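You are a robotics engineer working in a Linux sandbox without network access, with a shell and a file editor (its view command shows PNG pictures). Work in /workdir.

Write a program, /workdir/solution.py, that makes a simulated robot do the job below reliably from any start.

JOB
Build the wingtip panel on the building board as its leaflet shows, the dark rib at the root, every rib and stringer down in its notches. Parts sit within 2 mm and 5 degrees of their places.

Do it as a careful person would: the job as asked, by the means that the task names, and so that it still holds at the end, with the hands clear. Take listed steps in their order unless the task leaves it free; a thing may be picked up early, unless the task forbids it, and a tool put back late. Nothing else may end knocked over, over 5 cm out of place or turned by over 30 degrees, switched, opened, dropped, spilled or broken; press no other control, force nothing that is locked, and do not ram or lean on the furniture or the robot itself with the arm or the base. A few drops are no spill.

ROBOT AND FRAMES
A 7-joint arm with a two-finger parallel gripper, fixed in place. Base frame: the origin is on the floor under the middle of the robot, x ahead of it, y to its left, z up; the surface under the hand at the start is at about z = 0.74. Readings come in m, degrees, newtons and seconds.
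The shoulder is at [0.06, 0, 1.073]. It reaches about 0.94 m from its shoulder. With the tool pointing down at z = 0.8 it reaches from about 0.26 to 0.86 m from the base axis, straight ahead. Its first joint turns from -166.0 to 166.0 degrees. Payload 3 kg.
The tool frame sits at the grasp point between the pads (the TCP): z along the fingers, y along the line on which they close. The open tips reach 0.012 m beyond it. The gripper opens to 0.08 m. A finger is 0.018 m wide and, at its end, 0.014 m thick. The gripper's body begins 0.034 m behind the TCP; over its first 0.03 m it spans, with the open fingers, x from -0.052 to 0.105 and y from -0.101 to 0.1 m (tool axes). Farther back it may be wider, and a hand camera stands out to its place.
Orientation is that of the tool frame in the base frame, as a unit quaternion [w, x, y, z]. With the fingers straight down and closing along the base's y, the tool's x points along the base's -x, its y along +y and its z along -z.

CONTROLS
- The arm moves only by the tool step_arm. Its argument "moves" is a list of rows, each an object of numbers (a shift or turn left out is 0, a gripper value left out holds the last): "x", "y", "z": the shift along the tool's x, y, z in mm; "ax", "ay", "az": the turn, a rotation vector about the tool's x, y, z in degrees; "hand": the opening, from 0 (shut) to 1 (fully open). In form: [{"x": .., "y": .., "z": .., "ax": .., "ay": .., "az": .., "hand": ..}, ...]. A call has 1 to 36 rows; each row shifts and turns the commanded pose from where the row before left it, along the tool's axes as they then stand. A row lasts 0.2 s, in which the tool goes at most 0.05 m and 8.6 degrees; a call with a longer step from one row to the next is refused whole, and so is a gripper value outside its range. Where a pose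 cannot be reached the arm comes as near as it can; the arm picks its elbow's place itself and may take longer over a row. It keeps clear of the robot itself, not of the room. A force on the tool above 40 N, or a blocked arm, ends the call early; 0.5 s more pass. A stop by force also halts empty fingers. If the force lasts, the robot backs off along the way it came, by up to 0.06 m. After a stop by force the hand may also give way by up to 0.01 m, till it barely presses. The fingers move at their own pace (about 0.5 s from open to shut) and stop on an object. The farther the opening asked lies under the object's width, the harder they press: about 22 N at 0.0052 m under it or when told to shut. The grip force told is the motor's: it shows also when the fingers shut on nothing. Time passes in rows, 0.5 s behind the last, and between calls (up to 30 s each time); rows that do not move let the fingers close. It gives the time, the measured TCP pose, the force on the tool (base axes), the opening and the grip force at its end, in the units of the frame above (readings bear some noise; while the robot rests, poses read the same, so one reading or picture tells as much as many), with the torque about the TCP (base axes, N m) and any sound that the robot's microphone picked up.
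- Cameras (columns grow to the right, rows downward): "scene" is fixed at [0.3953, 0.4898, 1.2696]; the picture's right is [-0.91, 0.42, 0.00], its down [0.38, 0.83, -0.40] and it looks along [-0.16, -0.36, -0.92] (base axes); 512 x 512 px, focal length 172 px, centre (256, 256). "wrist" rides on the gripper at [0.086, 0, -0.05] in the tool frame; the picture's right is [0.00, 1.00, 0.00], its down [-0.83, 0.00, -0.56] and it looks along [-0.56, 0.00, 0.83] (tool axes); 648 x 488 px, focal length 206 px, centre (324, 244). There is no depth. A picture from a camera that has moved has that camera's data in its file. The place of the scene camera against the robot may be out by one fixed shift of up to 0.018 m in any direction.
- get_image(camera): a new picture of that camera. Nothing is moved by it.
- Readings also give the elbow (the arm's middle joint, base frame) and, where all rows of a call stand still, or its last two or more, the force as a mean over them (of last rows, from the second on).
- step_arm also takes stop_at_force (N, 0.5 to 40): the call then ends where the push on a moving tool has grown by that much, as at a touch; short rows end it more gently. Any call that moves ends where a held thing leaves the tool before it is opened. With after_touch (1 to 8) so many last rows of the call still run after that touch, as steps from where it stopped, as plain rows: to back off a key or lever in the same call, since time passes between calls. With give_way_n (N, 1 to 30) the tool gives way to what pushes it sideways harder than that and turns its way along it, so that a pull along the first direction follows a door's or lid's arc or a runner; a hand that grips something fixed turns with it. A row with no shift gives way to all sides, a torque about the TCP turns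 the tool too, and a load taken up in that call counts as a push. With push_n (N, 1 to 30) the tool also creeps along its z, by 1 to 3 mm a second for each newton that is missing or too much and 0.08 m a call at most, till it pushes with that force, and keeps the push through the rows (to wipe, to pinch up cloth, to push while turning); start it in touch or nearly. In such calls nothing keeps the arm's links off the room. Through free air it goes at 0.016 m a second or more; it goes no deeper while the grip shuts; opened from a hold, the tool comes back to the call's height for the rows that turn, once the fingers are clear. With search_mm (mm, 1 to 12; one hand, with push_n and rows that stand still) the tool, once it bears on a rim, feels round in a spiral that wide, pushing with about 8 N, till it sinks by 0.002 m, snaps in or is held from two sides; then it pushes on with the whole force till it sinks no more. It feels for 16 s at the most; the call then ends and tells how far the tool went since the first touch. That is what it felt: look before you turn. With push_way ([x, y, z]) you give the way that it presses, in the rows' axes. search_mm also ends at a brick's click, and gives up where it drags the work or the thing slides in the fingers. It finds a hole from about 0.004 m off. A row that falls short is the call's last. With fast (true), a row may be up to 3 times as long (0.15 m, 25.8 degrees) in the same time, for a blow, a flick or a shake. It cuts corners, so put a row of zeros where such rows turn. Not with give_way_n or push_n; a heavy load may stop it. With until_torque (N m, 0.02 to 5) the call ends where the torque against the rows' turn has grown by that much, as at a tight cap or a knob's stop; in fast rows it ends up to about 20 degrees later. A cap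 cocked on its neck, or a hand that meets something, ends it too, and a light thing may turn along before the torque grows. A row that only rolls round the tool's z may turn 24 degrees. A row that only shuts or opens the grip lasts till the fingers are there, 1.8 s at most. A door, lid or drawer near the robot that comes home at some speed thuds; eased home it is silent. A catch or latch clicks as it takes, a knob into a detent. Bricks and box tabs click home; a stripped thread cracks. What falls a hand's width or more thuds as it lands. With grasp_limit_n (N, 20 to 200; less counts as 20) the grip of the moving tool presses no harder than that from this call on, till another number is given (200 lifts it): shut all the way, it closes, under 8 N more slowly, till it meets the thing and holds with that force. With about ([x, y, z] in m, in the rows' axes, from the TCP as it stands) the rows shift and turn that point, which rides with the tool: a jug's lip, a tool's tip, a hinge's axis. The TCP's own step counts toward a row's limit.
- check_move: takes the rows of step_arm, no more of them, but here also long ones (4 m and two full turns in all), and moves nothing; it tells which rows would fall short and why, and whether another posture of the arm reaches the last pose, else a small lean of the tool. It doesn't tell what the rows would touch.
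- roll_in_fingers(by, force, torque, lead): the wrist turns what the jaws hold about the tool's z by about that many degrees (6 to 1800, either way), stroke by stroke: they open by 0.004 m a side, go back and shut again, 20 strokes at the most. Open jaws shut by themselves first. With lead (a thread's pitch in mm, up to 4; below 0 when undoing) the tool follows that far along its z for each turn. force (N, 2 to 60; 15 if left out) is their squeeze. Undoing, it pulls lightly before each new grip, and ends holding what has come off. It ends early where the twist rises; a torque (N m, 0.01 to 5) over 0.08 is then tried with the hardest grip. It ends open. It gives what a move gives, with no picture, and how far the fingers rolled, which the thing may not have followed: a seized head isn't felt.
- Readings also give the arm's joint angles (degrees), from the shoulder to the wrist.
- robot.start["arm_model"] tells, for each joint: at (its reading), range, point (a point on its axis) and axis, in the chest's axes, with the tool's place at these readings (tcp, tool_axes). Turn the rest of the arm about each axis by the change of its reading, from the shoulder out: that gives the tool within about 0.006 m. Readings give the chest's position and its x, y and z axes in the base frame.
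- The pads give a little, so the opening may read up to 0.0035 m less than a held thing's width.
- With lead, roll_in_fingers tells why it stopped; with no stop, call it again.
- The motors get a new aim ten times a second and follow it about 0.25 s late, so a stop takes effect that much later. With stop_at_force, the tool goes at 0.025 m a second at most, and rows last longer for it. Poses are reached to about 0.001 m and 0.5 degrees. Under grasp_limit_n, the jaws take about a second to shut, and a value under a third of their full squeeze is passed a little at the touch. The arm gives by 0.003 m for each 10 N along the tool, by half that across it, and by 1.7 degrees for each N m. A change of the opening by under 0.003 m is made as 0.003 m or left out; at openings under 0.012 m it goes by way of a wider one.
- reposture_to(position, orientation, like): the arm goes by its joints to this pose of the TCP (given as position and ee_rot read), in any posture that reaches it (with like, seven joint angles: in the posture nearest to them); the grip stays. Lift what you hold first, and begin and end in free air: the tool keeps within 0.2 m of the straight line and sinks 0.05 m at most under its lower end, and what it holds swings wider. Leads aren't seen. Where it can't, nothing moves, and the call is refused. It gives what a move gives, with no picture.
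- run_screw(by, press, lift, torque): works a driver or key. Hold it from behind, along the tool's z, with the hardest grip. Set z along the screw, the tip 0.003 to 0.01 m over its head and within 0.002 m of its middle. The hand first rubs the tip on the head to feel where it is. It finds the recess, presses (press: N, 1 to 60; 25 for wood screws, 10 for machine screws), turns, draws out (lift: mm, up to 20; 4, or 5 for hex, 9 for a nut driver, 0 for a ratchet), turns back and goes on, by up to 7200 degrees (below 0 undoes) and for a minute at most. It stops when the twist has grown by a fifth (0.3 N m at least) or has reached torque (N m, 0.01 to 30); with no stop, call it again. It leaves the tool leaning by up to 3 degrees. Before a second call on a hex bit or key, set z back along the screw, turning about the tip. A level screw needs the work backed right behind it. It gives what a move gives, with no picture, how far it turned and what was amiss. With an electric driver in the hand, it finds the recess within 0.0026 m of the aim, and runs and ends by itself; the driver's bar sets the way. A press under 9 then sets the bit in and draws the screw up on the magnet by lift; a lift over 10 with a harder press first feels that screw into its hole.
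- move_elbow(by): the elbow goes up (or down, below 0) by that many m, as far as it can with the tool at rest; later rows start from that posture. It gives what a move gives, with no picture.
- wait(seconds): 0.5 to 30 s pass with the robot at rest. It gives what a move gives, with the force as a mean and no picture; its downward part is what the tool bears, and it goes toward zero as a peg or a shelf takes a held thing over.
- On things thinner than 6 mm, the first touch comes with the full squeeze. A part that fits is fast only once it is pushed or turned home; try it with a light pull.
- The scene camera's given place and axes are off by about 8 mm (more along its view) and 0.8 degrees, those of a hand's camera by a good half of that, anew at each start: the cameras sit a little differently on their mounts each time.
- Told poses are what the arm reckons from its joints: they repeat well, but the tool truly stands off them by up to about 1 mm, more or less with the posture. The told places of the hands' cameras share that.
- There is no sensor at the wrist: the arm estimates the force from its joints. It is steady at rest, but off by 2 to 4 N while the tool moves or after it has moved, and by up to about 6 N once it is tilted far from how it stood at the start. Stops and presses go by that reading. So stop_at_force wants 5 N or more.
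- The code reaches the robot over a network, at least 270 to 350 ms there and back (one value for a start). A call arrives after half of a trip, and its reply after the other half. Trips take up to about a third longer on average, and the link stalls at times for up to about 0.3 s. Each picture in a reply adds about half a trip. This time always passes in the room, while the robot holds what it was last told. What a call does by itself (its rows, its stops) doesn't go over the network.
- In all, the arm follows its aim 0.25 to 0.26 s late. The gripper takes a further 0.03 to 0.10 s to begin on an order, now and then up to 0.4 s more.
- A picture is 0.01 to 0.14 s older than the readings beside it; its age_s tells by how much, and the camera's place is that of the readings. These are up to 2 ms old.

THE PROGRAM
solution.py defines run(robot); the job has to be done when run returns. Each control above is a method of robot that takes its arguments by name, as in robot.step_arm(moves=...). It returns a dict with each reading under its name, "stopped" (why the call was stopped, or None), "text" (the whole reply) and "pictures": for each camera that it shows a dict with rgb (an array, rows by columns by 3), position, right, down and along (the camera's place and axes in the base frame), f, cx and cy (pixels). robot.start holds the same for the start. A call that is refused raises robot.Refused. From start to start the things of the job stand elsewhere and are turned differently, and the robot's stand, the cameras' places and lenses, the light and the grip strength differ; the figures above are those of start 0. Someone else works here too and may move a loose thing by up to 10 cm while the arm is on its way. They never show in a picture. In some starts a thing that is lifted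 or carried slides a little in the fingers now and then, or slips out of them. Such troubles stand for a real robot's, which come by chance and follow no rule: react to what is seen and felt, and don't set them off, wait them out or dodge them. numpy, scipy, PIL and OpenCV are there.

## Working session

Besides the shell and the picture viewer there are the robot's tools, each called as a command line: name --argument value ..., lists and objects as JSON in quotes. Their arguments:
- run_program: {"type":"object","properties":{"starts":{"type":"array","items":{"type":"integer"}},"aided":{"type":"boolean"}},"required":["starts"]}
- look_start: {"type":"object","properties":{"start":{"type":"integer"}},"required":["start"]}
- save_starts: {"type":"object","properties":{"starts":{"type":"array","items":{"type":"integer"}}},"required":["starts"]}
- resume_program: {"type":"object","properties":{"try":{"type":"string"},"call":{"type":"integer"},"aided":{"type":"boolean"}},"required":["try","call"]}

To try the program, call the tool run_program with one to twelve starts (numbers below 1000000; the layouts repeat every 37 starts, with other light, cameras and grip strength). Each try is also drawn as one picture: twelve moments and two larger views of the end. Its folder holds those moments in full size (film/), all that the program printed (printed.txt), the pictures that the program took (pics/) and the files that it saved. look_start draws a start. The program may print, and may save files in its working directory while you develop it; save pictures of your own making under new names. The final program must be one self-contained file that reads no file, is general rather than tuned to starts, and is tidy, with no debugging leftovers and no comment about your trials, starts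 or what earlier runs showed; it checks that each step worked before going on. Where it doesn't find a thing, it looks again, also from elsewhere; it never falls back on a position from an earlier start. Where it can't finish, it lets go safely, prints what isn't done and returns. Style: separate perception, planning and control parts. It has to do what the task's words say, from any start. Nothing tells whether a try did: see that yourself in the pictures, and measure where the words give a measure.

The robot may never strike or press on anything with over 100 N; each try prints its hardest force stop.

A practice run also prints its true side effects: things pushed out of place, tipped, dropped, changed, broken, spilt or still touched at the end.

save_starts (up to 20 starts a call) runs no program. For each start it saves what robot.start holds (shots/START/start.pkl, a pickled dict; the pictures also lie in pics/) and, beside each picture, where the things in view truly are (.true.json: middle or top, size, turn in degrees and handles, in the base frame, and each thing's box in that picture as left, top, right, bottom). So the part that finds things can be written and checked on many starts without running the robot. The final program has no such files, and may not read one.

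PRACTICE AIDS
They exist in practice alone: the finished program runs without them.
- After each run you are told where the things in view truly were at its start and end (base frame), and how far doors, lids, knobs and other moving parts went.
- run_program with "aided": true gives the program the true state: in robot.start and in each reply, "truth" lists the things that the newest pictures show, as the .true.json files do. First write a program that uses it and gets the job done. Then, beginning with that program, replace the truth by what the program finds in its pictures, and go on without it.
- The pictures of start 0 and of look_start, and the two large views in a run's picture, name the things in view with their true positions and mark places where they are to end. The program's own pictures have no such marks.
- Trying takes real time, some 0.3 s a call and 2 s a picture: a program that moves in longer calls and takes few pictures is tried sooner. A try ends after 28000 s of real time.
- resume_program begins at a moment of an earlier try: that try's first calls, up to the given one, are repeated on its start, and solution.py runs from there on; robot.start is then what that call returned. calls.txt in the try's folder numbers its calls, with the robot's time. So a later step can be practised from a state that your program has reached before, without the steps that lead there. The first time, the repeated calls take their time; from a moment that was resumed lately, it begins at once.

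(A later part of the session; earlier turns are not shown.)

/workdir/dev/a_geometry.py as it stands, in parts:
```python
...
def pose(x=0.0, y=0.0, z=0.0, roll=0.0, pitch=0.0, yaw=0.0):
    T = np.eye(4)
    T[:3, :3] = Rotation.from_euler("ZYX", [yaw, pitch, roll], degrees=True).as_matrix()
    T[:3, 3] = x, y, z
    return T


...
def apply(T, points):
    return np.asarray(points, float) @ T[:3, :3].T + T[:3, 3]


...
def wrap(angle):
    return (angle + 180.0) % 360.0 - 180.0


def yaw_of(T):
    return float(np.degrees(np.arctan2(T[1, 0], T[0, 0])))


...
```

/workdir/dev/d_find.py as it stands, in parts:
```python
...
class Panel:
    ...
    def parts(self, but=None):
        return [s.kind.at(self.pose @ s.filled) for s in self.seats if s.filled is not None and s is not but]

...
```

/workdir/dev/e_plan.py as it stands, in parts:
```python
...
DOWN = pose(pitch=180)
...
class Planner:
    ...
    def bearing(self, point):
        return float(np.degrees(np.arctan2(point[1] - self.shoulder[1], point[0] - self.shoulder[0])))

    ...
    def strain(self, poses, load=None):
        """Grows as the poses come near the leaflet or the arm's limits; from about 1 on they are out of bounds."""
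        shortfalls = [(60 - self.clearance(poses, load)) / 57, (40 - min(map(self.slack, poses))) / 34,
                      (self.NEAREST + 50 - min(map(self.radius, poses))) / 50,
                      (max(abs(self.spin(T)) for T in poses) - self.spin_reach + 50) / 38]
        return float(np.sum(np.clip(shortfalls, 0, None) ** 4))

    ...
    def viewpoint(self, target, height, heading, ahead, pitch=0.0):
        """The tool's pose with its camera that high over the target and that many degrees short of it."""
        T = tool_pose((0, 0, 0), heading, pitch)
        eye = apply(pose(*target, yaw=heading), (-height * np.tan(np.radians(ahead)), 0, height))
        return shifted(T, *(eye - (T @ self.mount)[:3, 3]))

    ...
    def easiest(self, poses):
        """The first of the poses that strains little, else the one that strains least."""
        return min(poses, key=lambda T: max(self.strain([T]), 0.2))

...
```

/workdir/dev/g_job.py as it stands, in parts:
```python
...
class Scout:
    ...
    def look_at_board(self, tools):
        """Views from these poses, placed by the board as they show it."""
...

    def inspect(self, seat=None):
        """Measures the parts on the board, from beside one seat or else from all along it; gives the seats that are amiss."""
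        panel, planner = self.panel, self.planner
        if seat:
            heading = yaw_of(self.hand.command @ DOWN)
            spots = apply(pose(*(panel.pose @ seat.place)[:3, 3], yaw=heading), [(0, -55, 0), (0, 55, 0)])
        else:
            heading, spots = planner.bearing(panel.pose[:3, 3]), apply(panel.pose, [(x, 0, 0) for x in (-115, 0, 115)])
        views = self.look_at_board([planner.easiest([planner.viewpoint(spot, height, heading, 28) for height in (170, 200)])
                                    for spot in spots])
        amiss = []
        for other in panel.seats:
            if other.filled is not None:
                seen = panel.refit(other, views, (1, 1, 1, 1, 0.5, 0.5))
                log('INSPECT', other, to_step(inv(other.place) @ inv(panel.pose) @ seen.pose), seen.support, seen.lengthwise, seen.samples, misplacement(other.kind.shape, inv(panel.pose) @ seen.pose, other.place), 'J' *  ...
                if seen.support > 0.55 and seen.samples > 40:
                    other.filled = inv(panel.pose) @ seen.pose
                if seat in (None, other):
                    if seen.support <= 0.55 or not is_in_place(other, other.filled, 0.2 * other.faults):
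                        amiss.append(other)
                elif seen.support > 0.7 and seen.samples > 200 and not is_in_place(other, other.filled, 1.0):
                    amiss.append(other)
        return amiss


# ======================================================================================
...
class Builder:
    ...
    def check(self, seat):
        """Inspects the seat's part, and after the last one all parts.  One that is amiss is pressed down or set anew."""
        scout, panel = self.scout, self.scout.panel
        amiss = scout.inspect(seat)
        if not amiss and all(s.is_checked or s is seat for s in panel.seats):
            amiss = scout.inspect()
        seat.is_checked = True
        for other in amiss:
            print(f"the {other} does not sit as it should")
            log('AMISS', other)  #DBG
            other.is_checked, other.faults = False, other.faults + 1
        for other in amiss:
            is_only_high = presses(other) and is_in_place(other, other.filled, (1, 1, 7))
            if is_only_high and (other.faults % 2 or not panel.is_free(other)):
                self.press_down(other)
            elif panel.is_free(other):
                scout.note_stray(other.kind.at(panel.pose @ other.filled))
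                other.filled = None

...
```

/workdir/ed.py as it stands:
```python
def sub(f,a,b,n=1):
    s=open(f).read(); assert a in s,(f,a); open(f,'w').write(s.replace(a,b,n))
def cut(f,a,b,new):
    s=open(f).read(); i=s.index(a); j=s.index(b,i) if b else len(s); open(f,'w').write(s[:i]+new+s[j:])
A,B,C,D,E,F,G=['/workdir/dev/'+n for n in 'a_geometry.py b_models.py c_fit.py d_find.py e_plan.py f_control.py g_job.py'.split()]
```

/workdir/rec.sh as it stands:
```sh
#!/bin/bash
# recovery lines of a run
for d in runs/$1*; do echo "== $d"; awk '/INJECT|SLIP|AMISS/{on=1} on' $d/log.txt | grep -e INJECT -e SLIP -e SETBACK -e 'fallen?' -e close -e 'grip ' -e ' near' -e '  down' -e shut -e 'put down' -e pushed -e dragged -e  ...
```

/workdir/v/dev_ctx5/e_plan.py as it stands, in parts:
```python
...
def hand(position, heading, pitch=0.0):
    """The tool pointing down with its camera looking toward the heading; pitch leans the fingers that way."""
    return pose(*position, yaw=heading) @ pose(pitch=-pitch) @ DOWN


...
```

run_program --starts '[48,49,50,51,52,53,54,55,56,57,58,59]'

```text
start 48: the program ran to its end; ended at 529 s after 334 calls; force stops 0; side effects: none; picture: runs/039_start48/film.png
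truly, at the start (base frame, m): building board middle [0.539, 0.516, 0.752], turned -47.0 degrees; leading edge strip middle [0.734, 0.328, 0.763], turned 36.0 degrees; trailing edge strip middle [0.761, 0.291, 0.759], turned 36.0 degrees; slotted spar middle [0.824, 0.204, 0.765], turned 36.0 degrees; dark root rib middle [0.304, 0.716, 0.763], turned -54.0 degrees; wing rib middle [0.264, 0.771, 0.763], turned -54.0 degrees; wing rib middle [0.244, 0.798, 0.763], turned -54.0 degrees; wing rib middle [0.284, 0.743, 0.763], turned -54.0 degrees; wing rib middle [0.324, 0.688, 0.763], turned -54.0 degrees; wing rib middle [0.344, 0.661, 0.763], turned -54.0 degrees; square stringer middle [0.784, 0.259, 0.757], turned 36.0 degrees; square stringer middle [0.803, 0.232, 0.757], turned 36.0 degrees
truly, at the end (base frame, m): building board middle [0.539, 0.516, 0.752], turned -47.0 degrees; leading edge strip middle [0.593, 0.567, 0.765], turned -47.0 degrees; trailing edge strip middle [0.485, 0.465, 0.761], turned -47.0 degrees; slotted spar middle [0.554, 0.53, 0.767], turned 133.0 degrees; dark root rib middle [0.444, 0.618, 0.771], turned -47.0 degrees; wing rib middle [0.636, 0.415, 0.771], turned -47.0 degrees; wing rib middle [0.559, 0.496, 0.771], turned -47.0 degrees; wing rib middle [0.482, 0.578, 0.771], turned -47.0 degrees; wing rib middle [0.598, 0.455, 0.771], turned -47.0 degrees; wing rib middle [0.521, 0.537, 0.771], turned -47.0 degrees; square stringer middle [0.525, 0.502, 0.775], turned 133.0 degrees; square stringer middle [0.571, 0.547, 0.781], turned 133.0 degrees; strip rest middle [0.778, 0.267, 0.751], turned 36.0 degrees; leaflet middle [0.731, 0.705, 0.873], turned -45.0 degrees
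the panel is built

start 49: the program ran to its end; ended at 575 s after 344 calls; force stops 0; side effects: none; picture: runs/039_start49/film.png
truly, at the start (base frame, m): building board middle [0.388, 0.439, 0.752], turned 142.0 degrees; leading edge strip middle [0.628, 0.285, 0.763], turned 53.0 degrees; trailing edge strip middle [0.663, 0.258, 0.759], turned 53.0 degrees; slotted spar middle [0.75, 0.193, 0.765], turned 53.0 degrees; dark root rib middle [0.253, 0.744, 0.763], turned -41.0 degrees; wing rib middle [0.202, 0.789, 0.763], turned -41.0 degrees; wing rib middle [0.177, 0.812, 0.763], turned -41.0 degrees; wing rib middle [0.228, 0.767, 0.763], turned -41.0 degrees; wing rib middle [0.279, 0.722, 0.763], turned -41.0 degrees; wing rib middle [0.304, 0.699, 0.763], turned -41.0 degrees; square stringer middle [0.695, 0.234, 0.757], turned 53.0 degrees; square stringer middle [0.722, 0.214, 0.757], turned 53.0 degrees; strip rest middle [0.687, 0.24, 0.751], turned 53.0 degrees; leaflet middle [0.597, 0.639, 0.873], turned -45.0 degrees
truly, at the end (base frame, m): building board middle [0.388, 0.439, 0.752], turned 142.0 degrees; leading edge strip middle [0.342, 0.381, 0.765], turned 142.0 degrees; trailing edge strip middle [0.434, 0.497, 0.761], turned 142.0 degrees; slotted spar middle [0.376, 0.423, 0.767], turned 142.0 degrees; dark root rib middle [0.498, 0.352, 0.771], turned 142.0 degrees; wing rib middle [0.322, 0.491, 0.771], turned 141.0 degrees; wing rib middle [0.454, 0.387, 0.771], turned 142.0 degrees; wing rib middle [0.278, 0.525, 0.771], turned 141.0 degrees; wing rib middle [0.366, 0.456, 0.771], turned 142.0 degrees; wing rib middle [0.41, 0.421, 0.771], turned 142.0 degrees; square stringer middle [0.401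, 0.455, 0.775], turned 142.0 degrees; square stringer middle [0.36, 0.405, 0.781], turned 142.0 degrees; rib holder middle [0.241, 0.756, 0.747], turned -41.0 degrees; leaflet middle [0.597, 0.639, 0.873], turned -45.0 degrees
the panel is built

start 50: the program ran to its end; ended at 522 s after 348 calls; force stops 0; side effects: none; picture: runs/039_start50/film.png
truly, at the start (base frame, m): building board middle [0.381, 0.504, 0.752], turned -49.0 degrees; leading edge strip middle [0.624, 0.367, 0.763], turned 56.0 degrees; trailing edge strip middle [0.661, 0.341, 0.759], turned 56.0 degrees; slotted spar middle [0.782, 0.329, 0.762], turned 55.0 degrees; dark root rib middle [0.157, 0.744, 0.763], turned -24.0 degrees; wing rib middle [0.095, 0.772, 0.763], turned -24.0 degrees; wing rib middle [0.064, 0.786, 0.763], turned -24.0 degrees; wing rib middle [0.126, 0.758, 0.763], turned -24.0 degrees; wing rib middle [0.188, 0.731, 0.763], turned -24.0 degrees; wing rib middle [0.219, 0.717, 0.763], turned -24.0 degrees; square stringer middle [0.694, 0.319, 0.757], turned 56.0 degrees; square stringer middle [0.721, 0.3, 0.757], turned 56.0 degrees
truly, at the end (base frame, m): building board middle [0.381, 0.504, 0.752], turned -49.0 degrees; leading edge strip middle [0.437, 0.552, 0.765], turned -49.0 degrees; trailing edge strip middle [0.324, 0.456, 0.761], turned -49.0 degrees; slotted spar middle [0.396, 0.517, 0.767], turned 131.0 degrees; dark root rib middle [0.29, 0.611, 0.771], turned -49.0 degrees; wing rib middle [0.436, 0.44, 0.771], turned -50.0 degrees; wing rib middle [0.363, 0.526, 0.771], turned -50.0 degrees; wing rib middle [0.472, 0.398, 0.771], turned -50.0 degrees; wing rib middle [0.399, 0.483, 0.771], turned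 -50.0 degrees; wing rib middle [0.327, 0.568, 0.771], turned -50.0 degrees; square stringer middle [0.414, 0.534, 0.781], turned 130.0 degrees; square stringer middle [0.366, 0.49, 0.775], turned 130.0 degrees; leaflet middle [0.546, 0.68, 0.873], turned -43.0 degrees; strip rest middle [0.686, 0.325, 0.751], turned 56.0 degrees
the panel is built

start 51: the program ran to its end; ended at 533 s after 353 calls; force stops 0; side effects: none; picture: runs/039_start51/film.png
truly, at the start (base frame, m): building board middle [0.471, 0.413, 0.752], turned -136.0 degrees; leading edge strip middle [0.594, 0.308, 0.763], turned 48.0 degrees; trailing edge strip middle [0.627, 0.277, 0.759], turned 48.0 degrees; slotted spar middle [0.708, 0.205, 0.765], turned 48.0 degrees; dark root rib middle [0.207, 0.656, 0.763], turned -57.0 degrees; wing rib middle [0.17, 0.713, 0.763], turned -57.0 degrees; wing rib middle [0.151, 0.742, 0.763], turned -57.0 degrees; wing rib middle [0.188, 0.685, 0.763], turned -57.0 degrees; wing rib middle [0.226, 0.628, 0.763], turned -57.0 degrees; wing rib middle [0.244, 0.599, 0.763], turned -57.0 degrees; square stringer middle [0.657, 0.251, 0.757], turned 48.0 degrees; square stringer middle [0.682, 0.228, 0.757], turned 48.0 degrees; rib holder middle [0.198, 0.67, 0.747], turned -57.0 degrees
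truly, at the end (base frame, m): building board middle [0.471, 0.413, 0.752], turned -136.0 degrees; leading edge strip middle [0.522, 0.359, 0.765], turned -136.0 degrees; trailing edge strip middle [0.42, 0.467, 0.761], turned -136.0 degrees; slotted spar middle [0.485, 0.399, 0.767], turned 44.0 degrees; dark root rib middle [0.573, 0.509, 0.771], turned -136.0 degrees; wing rib middle [0.411, 0.355, 0.771], turned -137.0 degrees; wing rib middle [0.533, 0.47, 0.771], turned -136.0 degrees; wing rib middle [0.451, 0.393, 0.771], turned -136.0 degrees; wing rib middle [0.37, 0.316, 0.771], turned -137.0 degrees; wing rib middle [0.492, 0.432, 0.771], turned -137.0 degrees; square stringer middle [0.457, 0.428, 0.775], turned 43.0 degrees; square stringer middle [0.502, 0.381, 0.781], turned 43.0 degrees; strip rest middle [0.65, 0.257, 0.751], turned 48.0 degrees; rib holder middle [0.198, 0.67, 0.747], turned -57.0 degrees; leaflet middle [0.645, 0.665, 0.873], turned -45.0 degrees
the panel is built

start 52: the program ran to its end; ended at 546 s after 373 calls; force stops 0; side effects: none; picture: runs/039_start52/film.png
truly, at the start (base frame, m): building board middle [0.549, 0.085, 0.752], turned -97.0 degrees; leading edge strip middle [0.532, -0.171, 0.763], turned 4.0 degrees; trailing edge strip middle [0.536, -0.215, 0.759], turned 4.0 degrees; slotted spar middle [0.543, -0.323, 0.765], turned 4.0 degrees; dark root rib middle [0.616, 0.426, 0.763], turned -80.0 degrees; wing rib middle [0.605, 0.493, 0.763], turned -80.0 degrees; wing rib middle [0.599, 0.527, 0.763], turned -80.0 degrees; wing rib middle [0.611, 0.46, 0.763], turned -80.0 degrees; wing rib middle [0.622, 0.393, 0.763], turned -80.0 degrees; wing rib middle [0.628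, 0.359, 0.763], turned -80.0 degrees; square stringer middle [0.538, -0.255, 0.757], turned 4.0 degrees; square stringer middle [0.541, -0.288, 0.757], turned 4.0 degrees
truly, at the end (base frame, m): building board middle [0.549, 0.085, 0.752], turned -97.0 degrees; leading edge strip middle [0.622, 0.077, 0.765], turned -97.0 degrees; trailing edge strip middle [0.475, 0.094, 0.761], turned -97.0 degrees; slotted spar middle [0.569, 0.083, 0.767], turned 83.0 degrees; dark root rib middle [0.566, 0.225, 0.771], turned -97.0 degrees; wing rib middle [0.547, 0.058, 0.771], turned -96.0 degrees; wing rib middle [0.553, 0.113, 0.771], turned -97.0 degrees; wing rib middle [0.534, -0.054, 0.771], turned -97.0 degrees; wing rib middle [0.54, 0.002, 0.771], turned -97.0 degrees; wing rib middle [0.56, 0.169, 0.771], turned -97.0 degrees; square stringer middle [0.529, 0.088, 0.775], turned 83.0 degrees; square stringer middle [0.594, 0.08, 0.781], turned 83.0 degrees; strip rest middle [0.538, -0.245, 0.751], turned 4.0 degrees; leaflet middle [0.806, 0.098, 0.873], turned -87.0 degrees
the panel is built

start 53: the program ran to its end; ended at 584 s after 370 calls; force stops 0; side effects: none; picture: runs/039_start53/film.png
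truly, at the start (base frame, m): building board middle [0.368, 0.501, 0.752], turned -45.0 degrees; leading edge strip middle [0.638, 0.363, 0.763], turned -143.0 degrees; trailing edge strip middle [0.589, 0.267, 0.759], turned 38.0 degrees; slotted spar middle [0.657, 0.183, 0.765], turned 38.0 degrees; dark root rib middle [0.188, 0.753, 0.763], turned -35.0 degrees; wing rib middle [0.132, 0.791, 0.763], turned -35.0 degrees; wing rib middle [0.104, 0.811, 0.763], turned -35.0 degrees; wing rib middle [0.16, 0.772, 0.763], turned -35.0 degrees; wing rib middle [0.216, 0.733, 0.763], turned -35.0 degrees; wing rib middle [0.244, 0.714, 0.763], turned -35.0 degrees; square stringer middle [0.614, 0.236, 0.757], turned 38.0 degrees; square stringer middle [0.635, 0.21, 0.757], turned 38.0 degrees
truly, at the end (base frame, m): building board middle [0.368, 0.501, 0.752], turned -45.0 degrees; leading edge strip middle [0.42, 0.554, 0.765], turned -45.0 degrees; trailing edge strip middle [0.315, 0.449, 0.761], turned -45.0 degrees; slotted spar middle [0.382, 0.515, 0.767], turned 135.0 degrees; dark root rib middle [0.269, 0.601, 0.771], turned -45.0 degrees; wing rib middle [0.427, 0.442, 0.771], turned -45.0 degrees; wing rib middle [0.388, 0.482, 0.771], turned -45.0 degrees; wing rib middle [0.467, 0.403, 0.771], turned -45.0 degrees; wing rib middle [0.348, 0.522, 0.771], turned -45.0 degrees; wing rib middle [0.309, 0.561, 0.771], turned -45.0 degrees; square stringer middle [0.399, 0.533, 0.781], turned 135.0 degrees; square stringer middle [0.353, 0.487, 0.775], turned 135.0 degrees; strip rest middle [0.608, 0.244, 0.751], turned 38.0 degrees; leaflet middle [0.561, 0.674, 0.873], turned -45.0 degrees
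the rib has slipped out of the fingers
the panel is built

start 54: the program ran to its end; ended at 628 s after 400 calls; force stops 0; side effects: none; picture: runs/039_start54/film.png
truly, at the start (base frame, m): building board middle [0.313, 0.429, 0.752], turned -54.0 degrees; leading edge strip middle [0.601, 0.334, 0.763], turned 30.0 degrees; trailing edge strip middle [0.624, 0.295, 0.759], turned 30.0 degrees; slotted spar middle [0.677, 0.202, 0.765], turned 30.0 degrees; dark root rib middle [0.088, 0.663, 0.763], turned -71.0 degrees; wing rib middle [0.066, 0.727, 0.763], turned -71.0 degrees; wing rib middle [0.055, 0.759, 0.763], turned -71.0 degrees; wing rib middle [0.077, 0.695, 0.763], turned -71.0 degrees; wing rib middle [0.099, 0.631, 0.763], turned -71.0 degrees; wing rib middle [0.109, 0.598, 0.763], turned -71.0 degrees; square stringer middle [0.643, 0.261, 0.757], turned 30.0 degrees; square stringer middle [0.66, 0.232, 0.757], turned 30.0 degrees; rib holder middle [0.082, 0.679, 0.747], turned -71.0 degrees
truly, at the end (base frame, m): building board middle [0.313, 0.429, 0.752], turned -54.0 degrees; leading edge strip middle [0.373, 0.472, 0.765], turned -54.0 degrees; trailing edge strip middle [0.253, 0.386, 0.761], turned -54.0 degrees; slotted spar middle [0.329, 0.441, 0.767], turned 126.0 degrees; dark root rib middle [0.233, 0.543, 0.771], turned -54.0 degrees; wing rib middle [0.298, 0.453, 0.771], turned -54.0 degrees; wing rib middle [0.265, 0.498, 0.771], turned -54.0 degrees; wing rib middle [0.363, 0.362, 0.771], turned -54.0 degrees; wing rib middle [0.396, 0.316, 0.771], turned -54.0 degrees; wing rib middle [0.33, 0.407, 0.771], turned -54.0 degrees; square stringer middle [0.297, 0.418, 0.775], turned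 126.0 degrees; square stringer middle [0.349, 0.456, 0.781], turned 126.0 degrees; strip rest middle [0.639, 0.269, 0.751], turned 30.0 degrees; leaflet middle [0.457, 0.708, 0.873], turned -45.0 degrees
the stringer at x 0, y -21 mm does not sit as it should
the stringer at x 0, y -21 mm does not sit as it should
the panel is built

start 55: the program ran to its end; ended at 529 s after 347 calls; force stops 0; side effects: none; picture: runs/039_start55/film.png
truly, at the start (base frame, m): building board middle [0.44, 0.465, 0.752], turned -45.0 degrees; leading edge strip middle [0.586, 0.264, 0.763], turned 46.0 degrees; trailing edge strip middle [0.618, 0.233, 0.759], turned 46.0 degrees; slotted spar middle [0.725, 0.128, 0.751], turned 46.0 degrees; dark root rib middle [0.138, 0.616, 0.763], turned -82.0 degrees; wing rib middle [0.128, 0.683, 0.763], turned -82.0 degrees; wing rib middle [0.123, 0.717, 0.763], turned -82.0 degrees; wing rib middle [0.133, 0.649, 0.763], turned -82.0 degrees; wing rib middle [0.143, 0.582, 0.763], turned -82.0 degrees; wing rib middle [0.147, 0.549, 0.763], turned -82.0 degrees; square stringer middle [0.647, 0.205, 0.757], turned 46.0 degrees; square stringer middle [0.671, 0.182, 0.757], turned 46.0 degrees; strip rest middle [0.64, 0.212, 0.751], turned 46.0 degrees
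truly, at the end (base frame, m): building board middle [0.44, 0.465, 0.752], turned -45.0 degrees; leading edge strip middle [0.492, 0.518, 0.765], turned -45.0 degrees; trailing edge strip middle [0.387, 0.413, 0.761], turned -45.0 degrees; slotted spar middle [0.453, 0.479, 0.767], turned 135.0 degrees; dark root rib middle [0.341, 0.565, 0.771], turned -45.0 degrees; wing rib middle [0.42, 0.486, 0.771], turned -45.0 degrees; wing rib middle [0.46, 0.446, 0.771], turned -45.0 degrees; wing rib middle [0.381, 0.525, 0.771], turned -45.0 degrees; wing rib middle [0.539, 0.367, 0.771], turned -45.0 degrees; wing rib middle [0.499, 0.406, 0.771], turned -45.0 degrees; square stringer middle [0.425, 0.451, 0.775], turned 135.0 degrees; square stringer middle [0.471, 0.497, 0.781], turned 135.0 degrees; strip rest middle [0.64, 0.212, 0.751], turned 46.0 degrees; leaflet middle [0.605, 0.63, 0.873], turned -46.0 degrees
the panel is built

start 56: the program ran to its end; ended at 667 s after 392 calls; force stops 0; side effects: none; picture: runs/039_start56/film.png
truly, at the start (base frame, m): building board middle [0.412, 0.532, 0.752], turned -46.0 degrees; leading edge strip middle [0.618, 0.327, 0.763], turned 40.0 degrees; trailing edge strip middle [0.647, 0.293, 0.759], turned 40.0 degrees; slotted spar middle [0.552, 0.375, 0.751], turned 46.0 degrees; dark root rib middle [0.117, 0.694, 0.763], turned -26.0 degrees; wing rib middle [0.056, 0.724, 0.763], turned -26.0 degrees; wing rib middle [0.026, 0.739, 0.763], turned -26.0 degrees; wing rib middle [0.087, 0.709, 0.763], turned -26.0 degrees; wing rib middle [0.148, 0.679, 0.763], turned -26.0 degrees; wing rib middle [0.178, 0.663, 0.763], turned -26.0 degrees; square stringer middle [0.673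, 0.262, 0.757], turned 40.0 degrees; square stringer middle [0.694, 0.237, 0.757], turned 40.0 degrees; rib holder middle [0.102, 0.701, 0.747], turned -26.0 degrees; leaflet middle [0.597, 0.71, 0.873], turned -45.0 degrees
truly, at the end (base frame, m): building board middle [0.412, 0.532, 0.752], turned -46.0 degrees; leading edge strip middle [0.465, 0.584, 0.765], turned -46.0 degrees; trailing edge strip middle [0.358, 0.48, 0.761], turned -46.0 degrees; slotted spar middle [0.426, 0.546, 0.767], turned 134.0 degrees; dark root rib middle [0.315, 0.633, 0.771], turned -46.0 degrees; wing rib middle [0.51, 0.432, 0.771], turned -46.0 degrees; wing rib middle [0.354, 0.593, 0.771], turned -46.0 degrees; wing rib middle [0.393, 0.553, 0.771], turned -46.0 degrees; wing rib middle [0.471, 0.473, 0.771], turned -46.0 degrees; wing rib middle [0.432, 0.513, 0.771], turned -46.0 degrees; square stringer middle [0.444, 0.563, 0.781], turned 134.0 degrees; square stringer middle [0.398, 0.518, 0.775], turned 134.0 degrees; strip rest middle [0.666, 0.27, 0.751], turned 40.0 degrees; leaflet middle [0.597, 0.71, 0.873], turned -45.0 degrees
the stringer at x 0, y 44 mm does not sit as it should
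the panel is built

start 57: the program ran to its end; ended at 565 s after 365 calls; force stops 0; side effects: none; picture: runs/039_start57/film.png
truly, at the start (base frame, m): building board middle [0.351, 0.413, 0.752], turned -47.0 degrees; leading edge strip middle [0.552, 0.246, 0.763], turned 45.0 degrees; trailing edge strip middle [0.583, 0.214, 0.759], turned 45.0 degrees; slotted spar middle [0.696, 0.084, 0.751], turned -127.0 degrees; dark root rib middle [0.17, 0.669, 0.763], turned -27.0 degrees; wing rib middle [0.109, 0.7, 0.763], turned -27.0 degrees; wing rib middle [0.079, 0.715, 0.763], turned -27.0 degrees; wing rib middle [0.14, 0.684, 0.763], turned -27.0 degrees; wing rib middle [0.2, 0.653, 0.763], turned -27.0 degrees; wing rib middle [0.23, 0.638, 0.763], turned -27.0 degrees; square stringer middle [0.611, 0.186, 0.757], turned 45.0 degrees; square stringer middle [0.635, 0.162, 0.757], turned 45.0 degrees; strip rest middle [0.604, 0.193, 0.751], turned 45.0 degrees
truly, at the end (base frame, m): building board middle [0.351, 0.413, 0.752], turned -47.0 degrees; leading edge strip middle [0.405, 0.464, 0.765], turned -47.0 degrees; trailing edge strip middle [0.297, 0.362, 0.761], turned -47.0 degrees; slotted spar middle [0.366, 0.426, 0.767], turned -47.0 degrees; dark root rib middle [0.256, 0.515, 0.771], turned -47.0 degrees; wing rib middle [0.333, 0.433, 0.771], turned -47.0 degrees; wing rib middle [0.294, 0.474, 0.771], turned -47.0 degrees; wing rib middle [0.371, 0.393, 0.771], turned -47.0 degrees; wing rib middle [0.409, 0.352, 0.771], turned -47.0 degrees; wing rib middle [0.448, 0.311, 0.771], turned -46.0 degrees; square stringer middle [0.384, 0.443, 0.781], turned 133.0 degrees; square stringer middle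 [0.337, 0.398, 0.775], turned 133.0 degrees; strip rest middle [0.604, 0.193, 0.751], turned 45.0 degrees; leaflet middle [0.535, 0.631, 0.873], turned -46.0 degrees
the panel is built

start 58: the program ran to its end; ended at 695 s after 376 calls; force stops 0; side effects: none; picture: runs/039_start58/film.png
truly, at the start (base frame, m): building board middle [0.354, 0.482, 0.752], turned -44.0 degrees; leading edge strip middle [0.483, 0.271, 0.763], turned 51.0 degrees; trailing edge strip middle [0.518, 0.243, 0.759], turned 51.0 degrees; slotted spar middle [0.602, 0.175, 0.765], turned 51.0 degrees; dark root rib middle [0.109, 0.709, 0.763], turned -70.0 degrees; wing rib middle [0.086, 0.772, 0.763], turned -70.0 degrees; wing rib middle [0.074, 0.804, 0.763], turned -70.0 degrees; wing rib middle [0.098, 0.741, 0.763], turned -70.0 degrees; wing rib middle [0.121, 0.677, 0.763], turned -70.0 degrees; wing rib middle [0.132, 0.645, 0.763], turned -70.0 degrees; square stringer middle [0.549, 0.218, 0.757], turned 51.0 degrees; square stringer middle [0.575, 0.197, 0.757], turned 51.0 degrees; strip rest middle [0.541, 0.224, 0.751], turned 51.0 degrees
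truly, at the end (base frame, m): building board middle [0.354, 0.482, 0.752], turned -44.0 degrees; leading edge strip middle [0.405, 0.536, 0.765], turned -44.0 degrees; trailing edge strip middle [0.302, 0.429, 0.761], turned -44.0 degrees; slotted spar middle [0.367, 0.497, 0.767], turned 136.0 degrees; dark root rib middle [0.253, 0.58, 0.771], turned -43.0 degrees; wing rib middle [0.374, 0.464, 0.771], turned -44.0 degrees; wing rib middle [0.293, 0.541, 0.771], turned -44.0 degrees; wing rib middle [0.415, 0.425, 0.771], turned -44.0 degrees; wing rib middle [0.334, 0.503, 0.771], turned -44.0 degrees; wing rib middle [0.455, 0.387, 0.771], turned -44.0 degrees; square stringer middle [0.34, 0.468, 0.775], turned 136.0 degrees; square stringer middle [0.384, 0.516, 0.781], turned 136.0 degrees; strip rest middle [0.541, 0.224, 0.751], turned 51.0 degrees; leaflet middle [0.5, 0.657, 0.873], turned -45.0 degrees
the panel is built

start 59: the program ran to its end; ended at 519 s after 349 calls; force stops 0; side effects: none; picture: runs/039_start59/film.png
truly, at the start (base frame, m): building board middle [0.699, 0.089, 0.752], turned -93.0 degrees; leading edge strip middle [0.721, -0.16, 0.763], turned 0.0 degrees; trailing edge strip middle [0.722, -0.205, 0.759], turned 0.0 degrees; slotted spar middle [0.725, -0.362, 0.751], turned 179.0 degrees; dark root rib middle [0.691, 0.39, 0.763], turned -82.0 degrees; wing rib middle [0.682, 0.457, 0.763], turned -82.0 degrees; wing rib middle [0.677, 0.491, 0.763], turned -82.0 degrees; wing rib middle [0.686, 0.424, 0.763], turned -82.0 degrees; wing rib middle [0.696, 0.356, 0.763], turned -82.0 degrees; wing rib middle [0.701, 0.323, 0.763], turned -82.0 degrees; square stringer middle [0.722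, -0.245, 0.757], turned 0.0 degrees; square stringer middle [0.722, -0.278, 0.757], turned 0.0 degrees; rib holder middle [0.689, 0.407, 0.747], turned -82.0 degrees
truly, at the end (base frame, m): building board middle [0.699, 0.089, 0.752], turned -93.0 degrees; leading edge strip middle [0.773, 0.086, 0.765], turned -93.0 degrees; trailing edge strip middle [0.625, 0.093, 0.761], turned -93.0 degrees; slotted spar middle [0.719, 0.089, 0.767], turned -93.0 degrees; dark root rib middle [0.706, 0.229, 0.771], turned -93.0 degrees; wing rib middle [0.696, 0.006, 0.771], turned -93.0 degrees; wing rib middle [0.698, 0.062, 0.771], turned -93.0 degrees; wing rib middle [0.693, -0.05, 0.771], turned -93.0 degrees; wing rib middle [0.701, 0.117, 0.771], turned -93.0 degrees; wing rib middle [0.703, 0.173, 0.771], turned -93.0 degrees; square stringer middle [0.678, 0.091, 0.775], turned 87.0 degrees; square stringer middle [0.743, 0.087, 0.781], turned 87.0 degrees; strip rest middle [0.722, -0.235, 0.751], turned 0.0 degrees; leaflet middle [0.961, 0.112, 0.873], turned -89.0 degrees
the panel is built
```

```bash
cd /workdir && python3 sm.py 039; ./rec.sh 039_start54 150 30; ./rec.sh 039_start56 150 30;  ./rec.sh 039_start53 150 20; grep -h INSPECT runs/039_start5[46]/log.txt | grep stringer | cut -c1-150
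```

```text
039_start48 t1 l1 s1 d1 r1 r1 r2 r2 r2 s2 s2 | max [1.1 0.6 1.1 1.2 0.2 0.1] sup 0.85 fol 0.74 | j3 -12..40 
039_start49 t1 l1 s1 d2 r4 r2 r2 r2 r2 s3 s2 | max [0.5 0.7 0.7 1.8 0.4 0.4] sup 0.85 fol 0.67 | j3 -29..46 [79]slids(-0,-3,0) [206]slidr(-0,-4,1) [234]slidr(-0,-8,2) 
039_start50 t1 l1 s1 d1 r2 r2 r2 r2 r1 s2 s2 | max [0.8 0.3 0.7 2.  0.3 0.3] sup 0.81 fol 0.63 | j3 -14..42 
039_start51 t1 l1 s1 d1 r2 r2 r2 r2 r2 s2 s2 | max [0.7 0.6 0.6 1.2 0.4 0.3] sup 0.83 fol 0.70 | j3 -31..47 [198]slidr(-0,-3,1) [304]slids(-0,-4,3) 
039_start52 t1 l1 s1 d1 r1 r1 r2 r1 r2 s2 s2 | max [0.5 0.8 0.8 2.6 0.4 0.2] sup 0.78 fol 0.65 | j3 -20..40 [149]slidd(1,-2,-2) [223]slidr(-1,-4,2) [229]slidr(-0,-2,0) [278]slidr(-0,-3,0) 
039_start53 t3 l1 s1 d1 r2 r0 r1 r2 r2 r2 s2 s2 | max [0.4 0.6 0.6 1.4 0.2 0.3] sup 0.89 fol 0.73 | j3 -21..42 [28]slidt(-0,-3,0) [58]slidl(-0,-4,0) [128]slidd(-0,-2,1) [185]the rib has slipped out of the fingers [274]slidr(-1,0,2) 
039_start54 t1 l1 s1 d1 r1 r1 r1 r1 r2 s2 s2 s2 s2 | max [0.8 1.  0.8 3.1 0.4 0.3] sup 0.88 fol 0.69 | j3 -18..35 [314]amiss [354]amiss 
039_start55 t1 l1 s1 d2 r2 r1 r1 r1 r2 s2 s2 | max [0.6 0.6 0.6 1.4 0.3 0.2] sup 0.82 fol 0.68 | j3 -19..43 
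039_start56 t1 l1 s1 d2 r1 r1 r2 r2 r2 s2 s2 s4 | max [0.7 0.6 0.6 2.3 0.3 0.3] sup 0.84 fol 0.63 | j3 -22..44 [328]amiss 
039_start57 t1 l1 s1 d1 r1 r1 r2 r1 r2 s2 s2 | max [0.8 0.7 0.6 1.5 0.3 0.2] sup 0.84 fol 0.69 | j3 -53..55 [87]slids(1,-2,0) [209]slidr(-0,-2,1) 
039_start58 t1 l1 s1 d2 r2 r1 r1 r2 r2 s2 s2 | max [0.8 0.9 0.8 1.3 0.4 0.2] sup 0.89 fol 0.71 | j3 -36..42 
039_start59 t1 l1 s1 d1 r2 r2 r2 r2 r2 s2 s2 | max [0.8 0.6 0.6 1.4 0.3 0.2] sup 0.88 fol 0.71 | j3 -28..44 [129]slidd(1,-2,-2) 
== runs/039_start54
[314] AMISS stringer at x 0, y -21 mm
[314] ===== stringer at x 0, y -21 mm
[318] fallen? 30 stringer [296.22 417.82 775.06] -54.71 -3.15 0.88
[322] close [297.39 416.46 775.34] -54.51 4.83 -0.50 0.92 0.61
[322] grip 0.66 [ 63. 0. 13. 0. -0. 180.] [0. 0. 0. 0. 0. 0.] 20.01 7.91
[324] near [-1.87 0.07 -0.07 -0.09 -0.01 -0.13] 0.88 0.48 160.40
[326] down [ 0.15 -0.17 -0.64 -0.11 0.04 -0.13] [1. 0. 1.]
[327] shut 4.80 6.00 [ 1. -0.1 0.9]
[329] HOLD [ 0.22 0.37 0. 0.01 -0. -0.24] 0.87 0.75 4.80
[340] sits (0, 0) [-0.48 -0.2 0.06 0.31 0.03 -0.16]
[354] AMISS stringer at x 0, y -21 mm
[354] ===== stringer at x 0, y -21 mm
[358] fallen? 30 stringer [296.93 418.23 774.8 ] -54.72 0.96 0.87
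[362] close [296.71 418.02 775.84] -54.71 4.70 -0.08 0.93 0.82
[362] grip 0.66 [ 63. 0. 13. 0. -0. 180.] [0. 0. 0. 0. 0. 0.] 19.98 9.58
[364] near [-0.79 0.76 -0.32 -0.19 -0.03 -0. ] 0.89 0.82 221.53
[366] down [ 0.11 0.06 -0.07 -0.05 -0.05 -0.05] [1.7 0.3 0.3]
[367] shut 4.80 6.00 [ 0.4 -0.5 0.7]
[369] HOLD [ 0.56 0.32 0. 0.01 -0. -0.23] 0.91 0.68 4.80
[385] sits (0, 0) [ 0.26 0.04 0.02 0.19 0.11 -0.03]
== runs/039_start56
[328] AMISS stringer at x 0, y 44 mm
[328] ===== stringer at x 0, y 44 mm
[332] fallen? 30 stringer [444.56 564.17 782.39] -45.88 5.98 0.85
[336] close [453.12 561.54 772.29] -45.77 19.97 -0.39 0.92 0.17
[340] fallen? 110 stringer [444.64 564.64 781.54] -45.88 15.99 0.85
[344] close [443.64 569.46 776.02] -45.85 18.34 -0.04 0.92 0.10
[348] fallen? 220 stringer [444.9 563.98 781.37] -45.86 0.26 0.88
[352] close [444.88 563.42 781.94] -45.77 2.64 -0.37 0.93 0.77
[352] grip 1.72 [ 63. 0. 13. 0. -0. 180.] [0. 0. 0. 0. 0. 0.] 19.55 0.94
[354] near [-0.56 0.29 -0.09 -0.16 0.01 -0.1 ] 0.93 0.55 171.85
[356] down [-0.2 -0.87 0.35 0.02 0.13 0.18] [-0.5 0.7 -1.3]
[357] shut 4.90 6.00 [-1.8 -0.9 -1.4]
[359] HOLD [-0.26 0.31 0. 0.11 -0. -0.15] 0.92 0.75 4.90
[379] sits (0, 0) [0.29 0.1 0.07 0.34 0.1 0.25]
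== runs/039_start53
[185] SLIP at [217.3 735.8 794.9] [-272.52 56.76 38.3 ]
[185] ===== rib at x -28, y 0 mm
[189] fallen? 30 rib [215.9 732.81 765.12] 54.11 0.33 0.81
[193] close [215.13 732.76 763.75] 54.03 0.09 0.02 0.91 0.77
[193] grip 0.04 [ 3. 0. 23.5 0. -0. 180. ] [0. 0. 0. 0. 0. 0.] 17.09 4.05
[195] near [ 0.18 0.37 -0.02 -0.26 0. -0.04] 0.95 0.63 232.00
[197] down [-0.26 0.09 -0.52 -0.1 -0.06 -0.01] [-0.7 -0.4 3. ]
[198] shut 3.40 4.00 [-0.4 -0.6 3. ]
[200] HOLD [-0.39 0.35 -0.13 -0.08 0.47 -0.52] 0.90 0.69 3.40
[214] sits (0, 0) [-1.39 -0.28 -0.05 0.09 0.92 -0.08]
[221] ===== rib at x 28, y 0 mm
[221] grip 0.64 [ 3. 0. 25.68 -21.94 0. 178.66] [0. 0. 0. 0. 0. 0.] 17.14 9.27
[223] near [-1.17 0.38 -0.05 -0.09 -0. -0.09] 0.96 0.77 223.57
[225] down [ 0.6 -0.05 0.64 -0.09 -0.07 0.25] [-0.2 -0.8 1.5]
[226] shut 3.40 4.00 [ 0. -1. 1.9]
[228] HOLD [-0.09 0.4 0.07 -0.1 0.58 -0.49] 0.92 0.79 3.40
[241] sits (0, 0) [ 0.07 0.2 0.07 -0.16 0.19 0.02]
[248] ===== rib at x 84, y 0 mm
[248] grip 0.37 [ 3. 0. 24.6 -10.99 0. 179.66] [0. 0. 0. 0. 0. 0.] 17.24 9.33
[250] near [-0.87 0.22 0.2 -0.08 0.01 -0.21] 0.97 0.85 178.03
[281] INSPECT stringer at x 0, y -21 mm [-0.05  0.11 -0.18 -0.03  0.07 -0.06] 0.88 0.80 341.67 [0.05 0.29 0.37] J
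[308] INSPECT stringer at x 0, y -21 mm [-0.12 -0.47  0.04 -1.02  0.05 -0.19] 0.90 0.42 497.50 [0.12 0.98 0.16] 
[308] INSPECT stringer at x 0, y 44 mm [-0.21  0.1   0.27  0.02  0.06 -0.14] 0.89 0.75 352.68 [0.21 0.48 0.43] J
[314] INSPECT stringer at x 0, y -21 mm [-0.27  0.17 -1.04  0.67  0.44  0.07] 0.91 0.73 718.00 [0.27 0.36 2.25] J
[314] INSPECT stringer at x 0, y 44 mm [-0.54  0.74 -0.26  1.41  0.21  0.03] 0.95 0.68 777.50 [0.54 0.83 0.85] J
[347] INSPECT stringer at x 0, y -21 mm [-0.21 -0.05 -0.38  0.02  0.02 -0.22] 0.89 0.71 346.02 [0.22 0.65 0.43] J
[347] INSPECT stringer at x 0, y 44 mm [-0.61  0.59  0.34  1.87  0.1   0.01] 0.94 0.67 500.00 [0.61 0.63 0.61] 
[354] INSPECT stringer at x 0, y -21 mm [-0.67  0.61 -1.34  1.4   0.49  0.01] 0.92 0.71 693.98 [0.67 0.65 2.68] J
[354] INSPECT stringer at x 0, y 44 mm [-0.85  1.25 -0.33  2.45  0.15  0.08] 0.95 0.57 778.00 [0.85 1.47 0.75] J
[393] INSPECT stringer at x 0, y -21 mm [-0.16  0.14 -0.11 -0.04 -0.03 -0.17] 0.88 0.55 342.15 [0.16 0.61 0.19] J
[393] INSPECT stringer at x 0, y 44 mm [-0.91  0.21  0.78  2.86 -0.1  -0.11] 0.94 0.41 444.50 [0.91 0.53 1.03] 
[400] INSPECT stringer at x 0, y -21 mm [ 0.18  0.48 -0.33  1.56  0.15 -0.05] 0.93 0.76 704.77 [0.18 0.61 0.74] J
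[400] INSPECT stringer at x 0, y 44 mm [-0.76  0.96 -0.08  3.11 -0.01 -0.07] 0.96 0.62 765.00 [0.76 1.14 0.11] J
[298] INSPECT stringer at x 0, y -21 mm [-0.16  0.01  0.38 -0.35 -0.06  0.09] 0.89 0.72 359.82 [0.16 0.26 0.55] J
[322] INSPECT stringer at x 0, y -21 mm [ 0.   -0.26  0.31 -1.4  -0.16  0.18] 0.89 0.60 461.43 [0.01 0.76 0.74] 
[322] INSPECT stringer at x 0, y 44 mm [-0.19 -0.01  0.56  0.06 -0.03  0.19] 0.89 0.79 373.02 [0.19 0.53 0.65] J
[328] INSPECT stringer at x 0, y -21 mm [0.38 0.25 0.08 1.51 0.07 0.25] 0.95 0.89 948.18 [0.38 0.94 0.26] J
[328] INSPECT stringer at x 0, y 44 mm [-0.1   0.73 -0.03  1.3   0.17  0.41] 0.94 0.73 931.00 [0.11 1.86 0.5 ] J
[386] INSPECT stringer at x 0, y -21 mm [0.32 0.01 0.05 0.7  0.04 0.17] 0.87 0.66 385.48 [0.32 0.47 0.16] 
[386] INSPECT stringer at x 0, y 44 mm [ 0.01 -0.05  0.34  0.08  0.06  0.14] 0.89 0.80 371.25 [0.01 0.45 0.5 ] J
[392] INSPECT stringer at x 0, y -21 mm [0.71 0.24 0.   2.31 0.15 0.17] 0.96 0.91 906.20 [0.71 0.73 0.42] J
[392] INSPECT stringer at x 0, y 44 mm [ 0.18  0.58 -0.15  1.35  0.24  0.31] 0.94 0.76 924.00 [0.18 1.44 0.79] J
```

```bash
cd /workdir && cat > /tmp/e.py <<'EOF'
from ed import *
cut(G,'    def inspect(self, seat=None):','        amiss = []\n        for other in panel.seats:','''    def inspection_poses(self, seat):
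        """Poses that look along a seat from both sides of it, or without a seat across the board from all along it."""
        panel, planner = self.panel, self.planner
        if seat:
            middle, along = (panel.pose @ seat.place)[:3, 3], yaw_of(panel.pose @ seat.place)
            headings = sorted((along, along + 180), key=lambda heading: abs(wrap(heading - yaw_of(self.hand.command @ DOWN))))
            spots = apply(pose(*middle, yaw=headings[0]), [(0, -55, 0), (0, 55, 0)])
        else:
            headings, spots = [planner.bearing(panel.pose[:3, 3])], apply(panel.pose, [(x, 0, 0) for x in (-115, 0, 115)])
        return [planner.easiest([planner.viewpoint(spot, height, headings[0], 28) for height in (170, 200)]) for spot in spots]

    def inspect(self, seat=None):
        """Measures the parts on the board, with an eye to one seat or else to all; gives the seats that seem amiss."""
        panel, views = self.panel, self.look_at_board(self.inspection_poses(seat))
''')
EOF
PYTHONPATH=. python3 /tmp/e.py; grep -l "no longer" runs/*/log.txt | tr '\n' ' '; grep -h "no longer" runs/0{2[0-9],3[0-9]}*/printed.txt | sort | uniq -c
```

```text
runs/014_start3/log.txt runs/021_start0/log.txt runs/021_start1/log.txt runs/021_start3/log.txt runs/026_start1/log.txt runs/027_start21/log.txt runs/027_start27/log.txt runs/027_start28/log.txt runs/029_start21/log.txt runs/029_start26/log.txt runs/029_start28/log.txt runs/030_start34/log.txt runs/031_start40/log.txt runs/038_start12/log.txt      14 the board is no longer where it was seen
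      1 the leading edge is no longer where it was seen
      4 the rib is no longer where it was seen
      3 the spar is no longer where it was seen
      1 the stringer is no longer where it was seen
```

```bash
cd /workdir && cat > /tmp/e.py <<'EOF'
from ed import *
cut(G,'        if seat:\n            middle, along','    def inspect(self','''        if seat:
            middle, along = (panel.pose @ seat.place)[:3, 3], yaw_of(panel.pose @ seat.place)
            heading = min(along, along + 180, key=lambda heading: planner.strain([planner.viewpoint(middle, 170, heading, 28)])
                          + abs(wrap(heading - yaw_of(self.hand.command @ DOWN))) / 250)
            spots = apply(pose(*middle, yaw=heading), [(0, -55, 0), (0, 55, 0)])
        else:
            heading, spots = planner.bearing(panel.pose[:3, 3]), apply(panel.pose, [(x, 0, 0) for x in (-115, 0, 115)])
        return [planner.easiest([planner.viewpoint(spot, height, heading, 28) for height in (170, 200)]) for spot in spots]

''')
sub(G,'''        """Inspects the seat's part, and after the last one all parts.  One that is amiss is pressed down or set anew."""
        scout, panel = self.scout, self.scout.panel
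        amiss = scout.inspect(seat)
        if not amiss and all(s.is_checked or s is seat for s in panel.seats):
            amiss = scout.inspect()
        seat.is_checked = True
''','''        """Inspects the seat's part, and after the last one all parts.  One that is still amiss at a second look is
        pressed down or set anew."""
        scout, panel = self.scout, self.scout.panel
        amiss = scout.confirmed(scout.inspect(seat))
        if not amiss and all(s.is_checked or s is seat for s in panel.seats):
            amiss = scout.confirmed(scout.inspect())
        seat.is_checked = True
''')
sub(G,'''                    amiss.append(other)
        return amiss
''','''                    amiss.append(other)
        return amiss

    def confirmed(self, suspects):
        return [seat for seat in suspects if seat in self.inspect(seat)]
''')
EOF
PYTHONPATH=. python3 /tmp/e.py; for r in 027_start21 027_start27 027_start28 029_start21 029_start26 029_start28 030_start34; do echo $r; grep -B3 -A3 "no longer" runs/$r/log.txt | head -8| sed 's/  */ /g; s/np.float..//g' | cut -c1-120; done; grep -rl -i -e "someone" -e "moved" runs/*/printed.txt runs/*/calls.txt | head
```

```text
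027_start21
[166] ===== rib at x 28, y 0 mm
[166] grip 0.04 [ 3. 0. 23.5 0. -0. 180. ] [0. 0. 0. 0. 0. 0.]
[168] near [-0.36 1.97 -0.07 -0.14 0. 0.02] 0.50 0.33 171.00
[168] SETBACK the rib is no longer where it was seen
[168] ===== rib at x 84, y 0 mm
[170] rack? [ 86.07 772.94 748. ] (array([103.23, 726.71, 741.29]), 20.100999753549846, (0.9189757830565346))
[174] slot [('rib', (0.79)), ('rib', (0.35))] ((177.48978), (156.79025), (127.20879))
027_start27
[186] ===== rib at x 84, y 0 mm
[186] grip 0.00 [ 3. 0. 23.5 0. -0. 180. ] [0. 0. 0. 0. 0. 0.]
[188] near [ 5.39 -0.28 -0.16 0.04 -0.03 -1.54] 0.13 0.33 176.10
[188] SETBACK the rib is no longer where it was seen
[188] ===== rib at x 140, y 0 mm
[190] rack? [ 42.16 765.5 748. ] (array([ 62.84, 762.62, 741.04]), 73.01216721695748, (0.9053028895334365))
[194] slot [] ((63.55091), (65.17031), (43.601425))
027_start28
[67] found stringer [617.54 303.31 753.45] 45.50 [ 0.08 -0.06] 0.62
[67] grip 0.03 [-0. 0. 20. -0. -0. 0.] [ 0. 0. 0. 0. 0. 180.]
[69] near [ 0.33 -0.13 0.05 -0.06 0.03 -0.03] 0.53 0.70 246.68
[69] SETBACK the spar is no longer where it was seen
[69] ===== spar at x 0, y 19 mm
[73] scan [686.88 241.02 754. ]
[73] found spar [686.82 241.45 742.07] 33.50 [17.19 -0.06] 0.70
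[73] found stringer [592.71 324.96 754.29] 45.51 [ 0.08 -0. ] 0.75
029_start21
elbow: [0.0929, 0.3147, 1.1531]
joints allow a turn a
[225] near [-0.01 2.36 -0. -0.02 -0.01 0.09] 0.56 0.28 206.32
[225] SETBACK the rib is no longer where it was seen
[225] ===== rib at x 140, y 0 mm
[227] rack? [ 86.31 772.84 748. ] (array([102.67, 727.18, 741.05]), 20.07912444667404, (0.9419664104197811))
[231] slot [] ((72.93794), (72.974045), (84.66674))
029_start26
[233] ===== rib at x 84, y 0 mm
[233] grip 0.07 [ 3. 0. 23.5 -0. -0. 0. ] [0. 0. 0. 0. 0. 0.]
[235] near [ 3.31 1.9 0.09 0.25 -0. -0.13] 0.51 0.26 173.53
[235] SETBACK the rib is no longer where it was seen
[235] ===== rib at x 84, y 0 mm
[237] rack? [244.85 751.89 748. ] (array([254.36, 741.88, 741.71]), 42.131551375421736, (0.8998247824695059))
[241] slot [] ((71.85189), (83.79294), (95.17457))
029_start28
[73] found stringer [593.42 324.94 754.96] 45.57 [ 0.09 -0.01] 0.77
[73] grip 0.03 [ 0. 0. 20. 0. -0. 0.] [ 0. 0. 0. 0. 0. 180.]
[75] near [-0.83 0.25 0.04 0.29 -0.03 0.07] 0.87 0.27 178.55
[75] SETBACK the spar is no longer where it was seen
[75] ===== spar at x 0, y 19 mm
[79] scan [690.36 236.56 754. ]
[79] found spar [690.58 236.09 742.02] 33.56 [ 0.07 -0.17] 0.65
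030_start34
[183] ===== rib at x -84, y 0 mm
[183] grip 0.03 [ 3. 0. 23.5 0. -0. 0. ] [0. 0. 0. 0. 0. 0.] 17.05 8.17
[185] near [ 0.94 0.3 0.02 0.03 -0. -0.32] 0.50 0.21 170.07
[185] SETBACK the rib is no longer where it was seen
[185] ===== rib at x -84, y 0 mm
[187] rack? [218.4 718.35 748. ] (array([128.58, 737.74, 740.95]), 77.90324800414135, (0.7447010781387015))
[191] slot [('rib', (0.47)), ('rib', (0.32))] [136.51 124.52 100.5 ]
runs/027_start25/printed.txt
```

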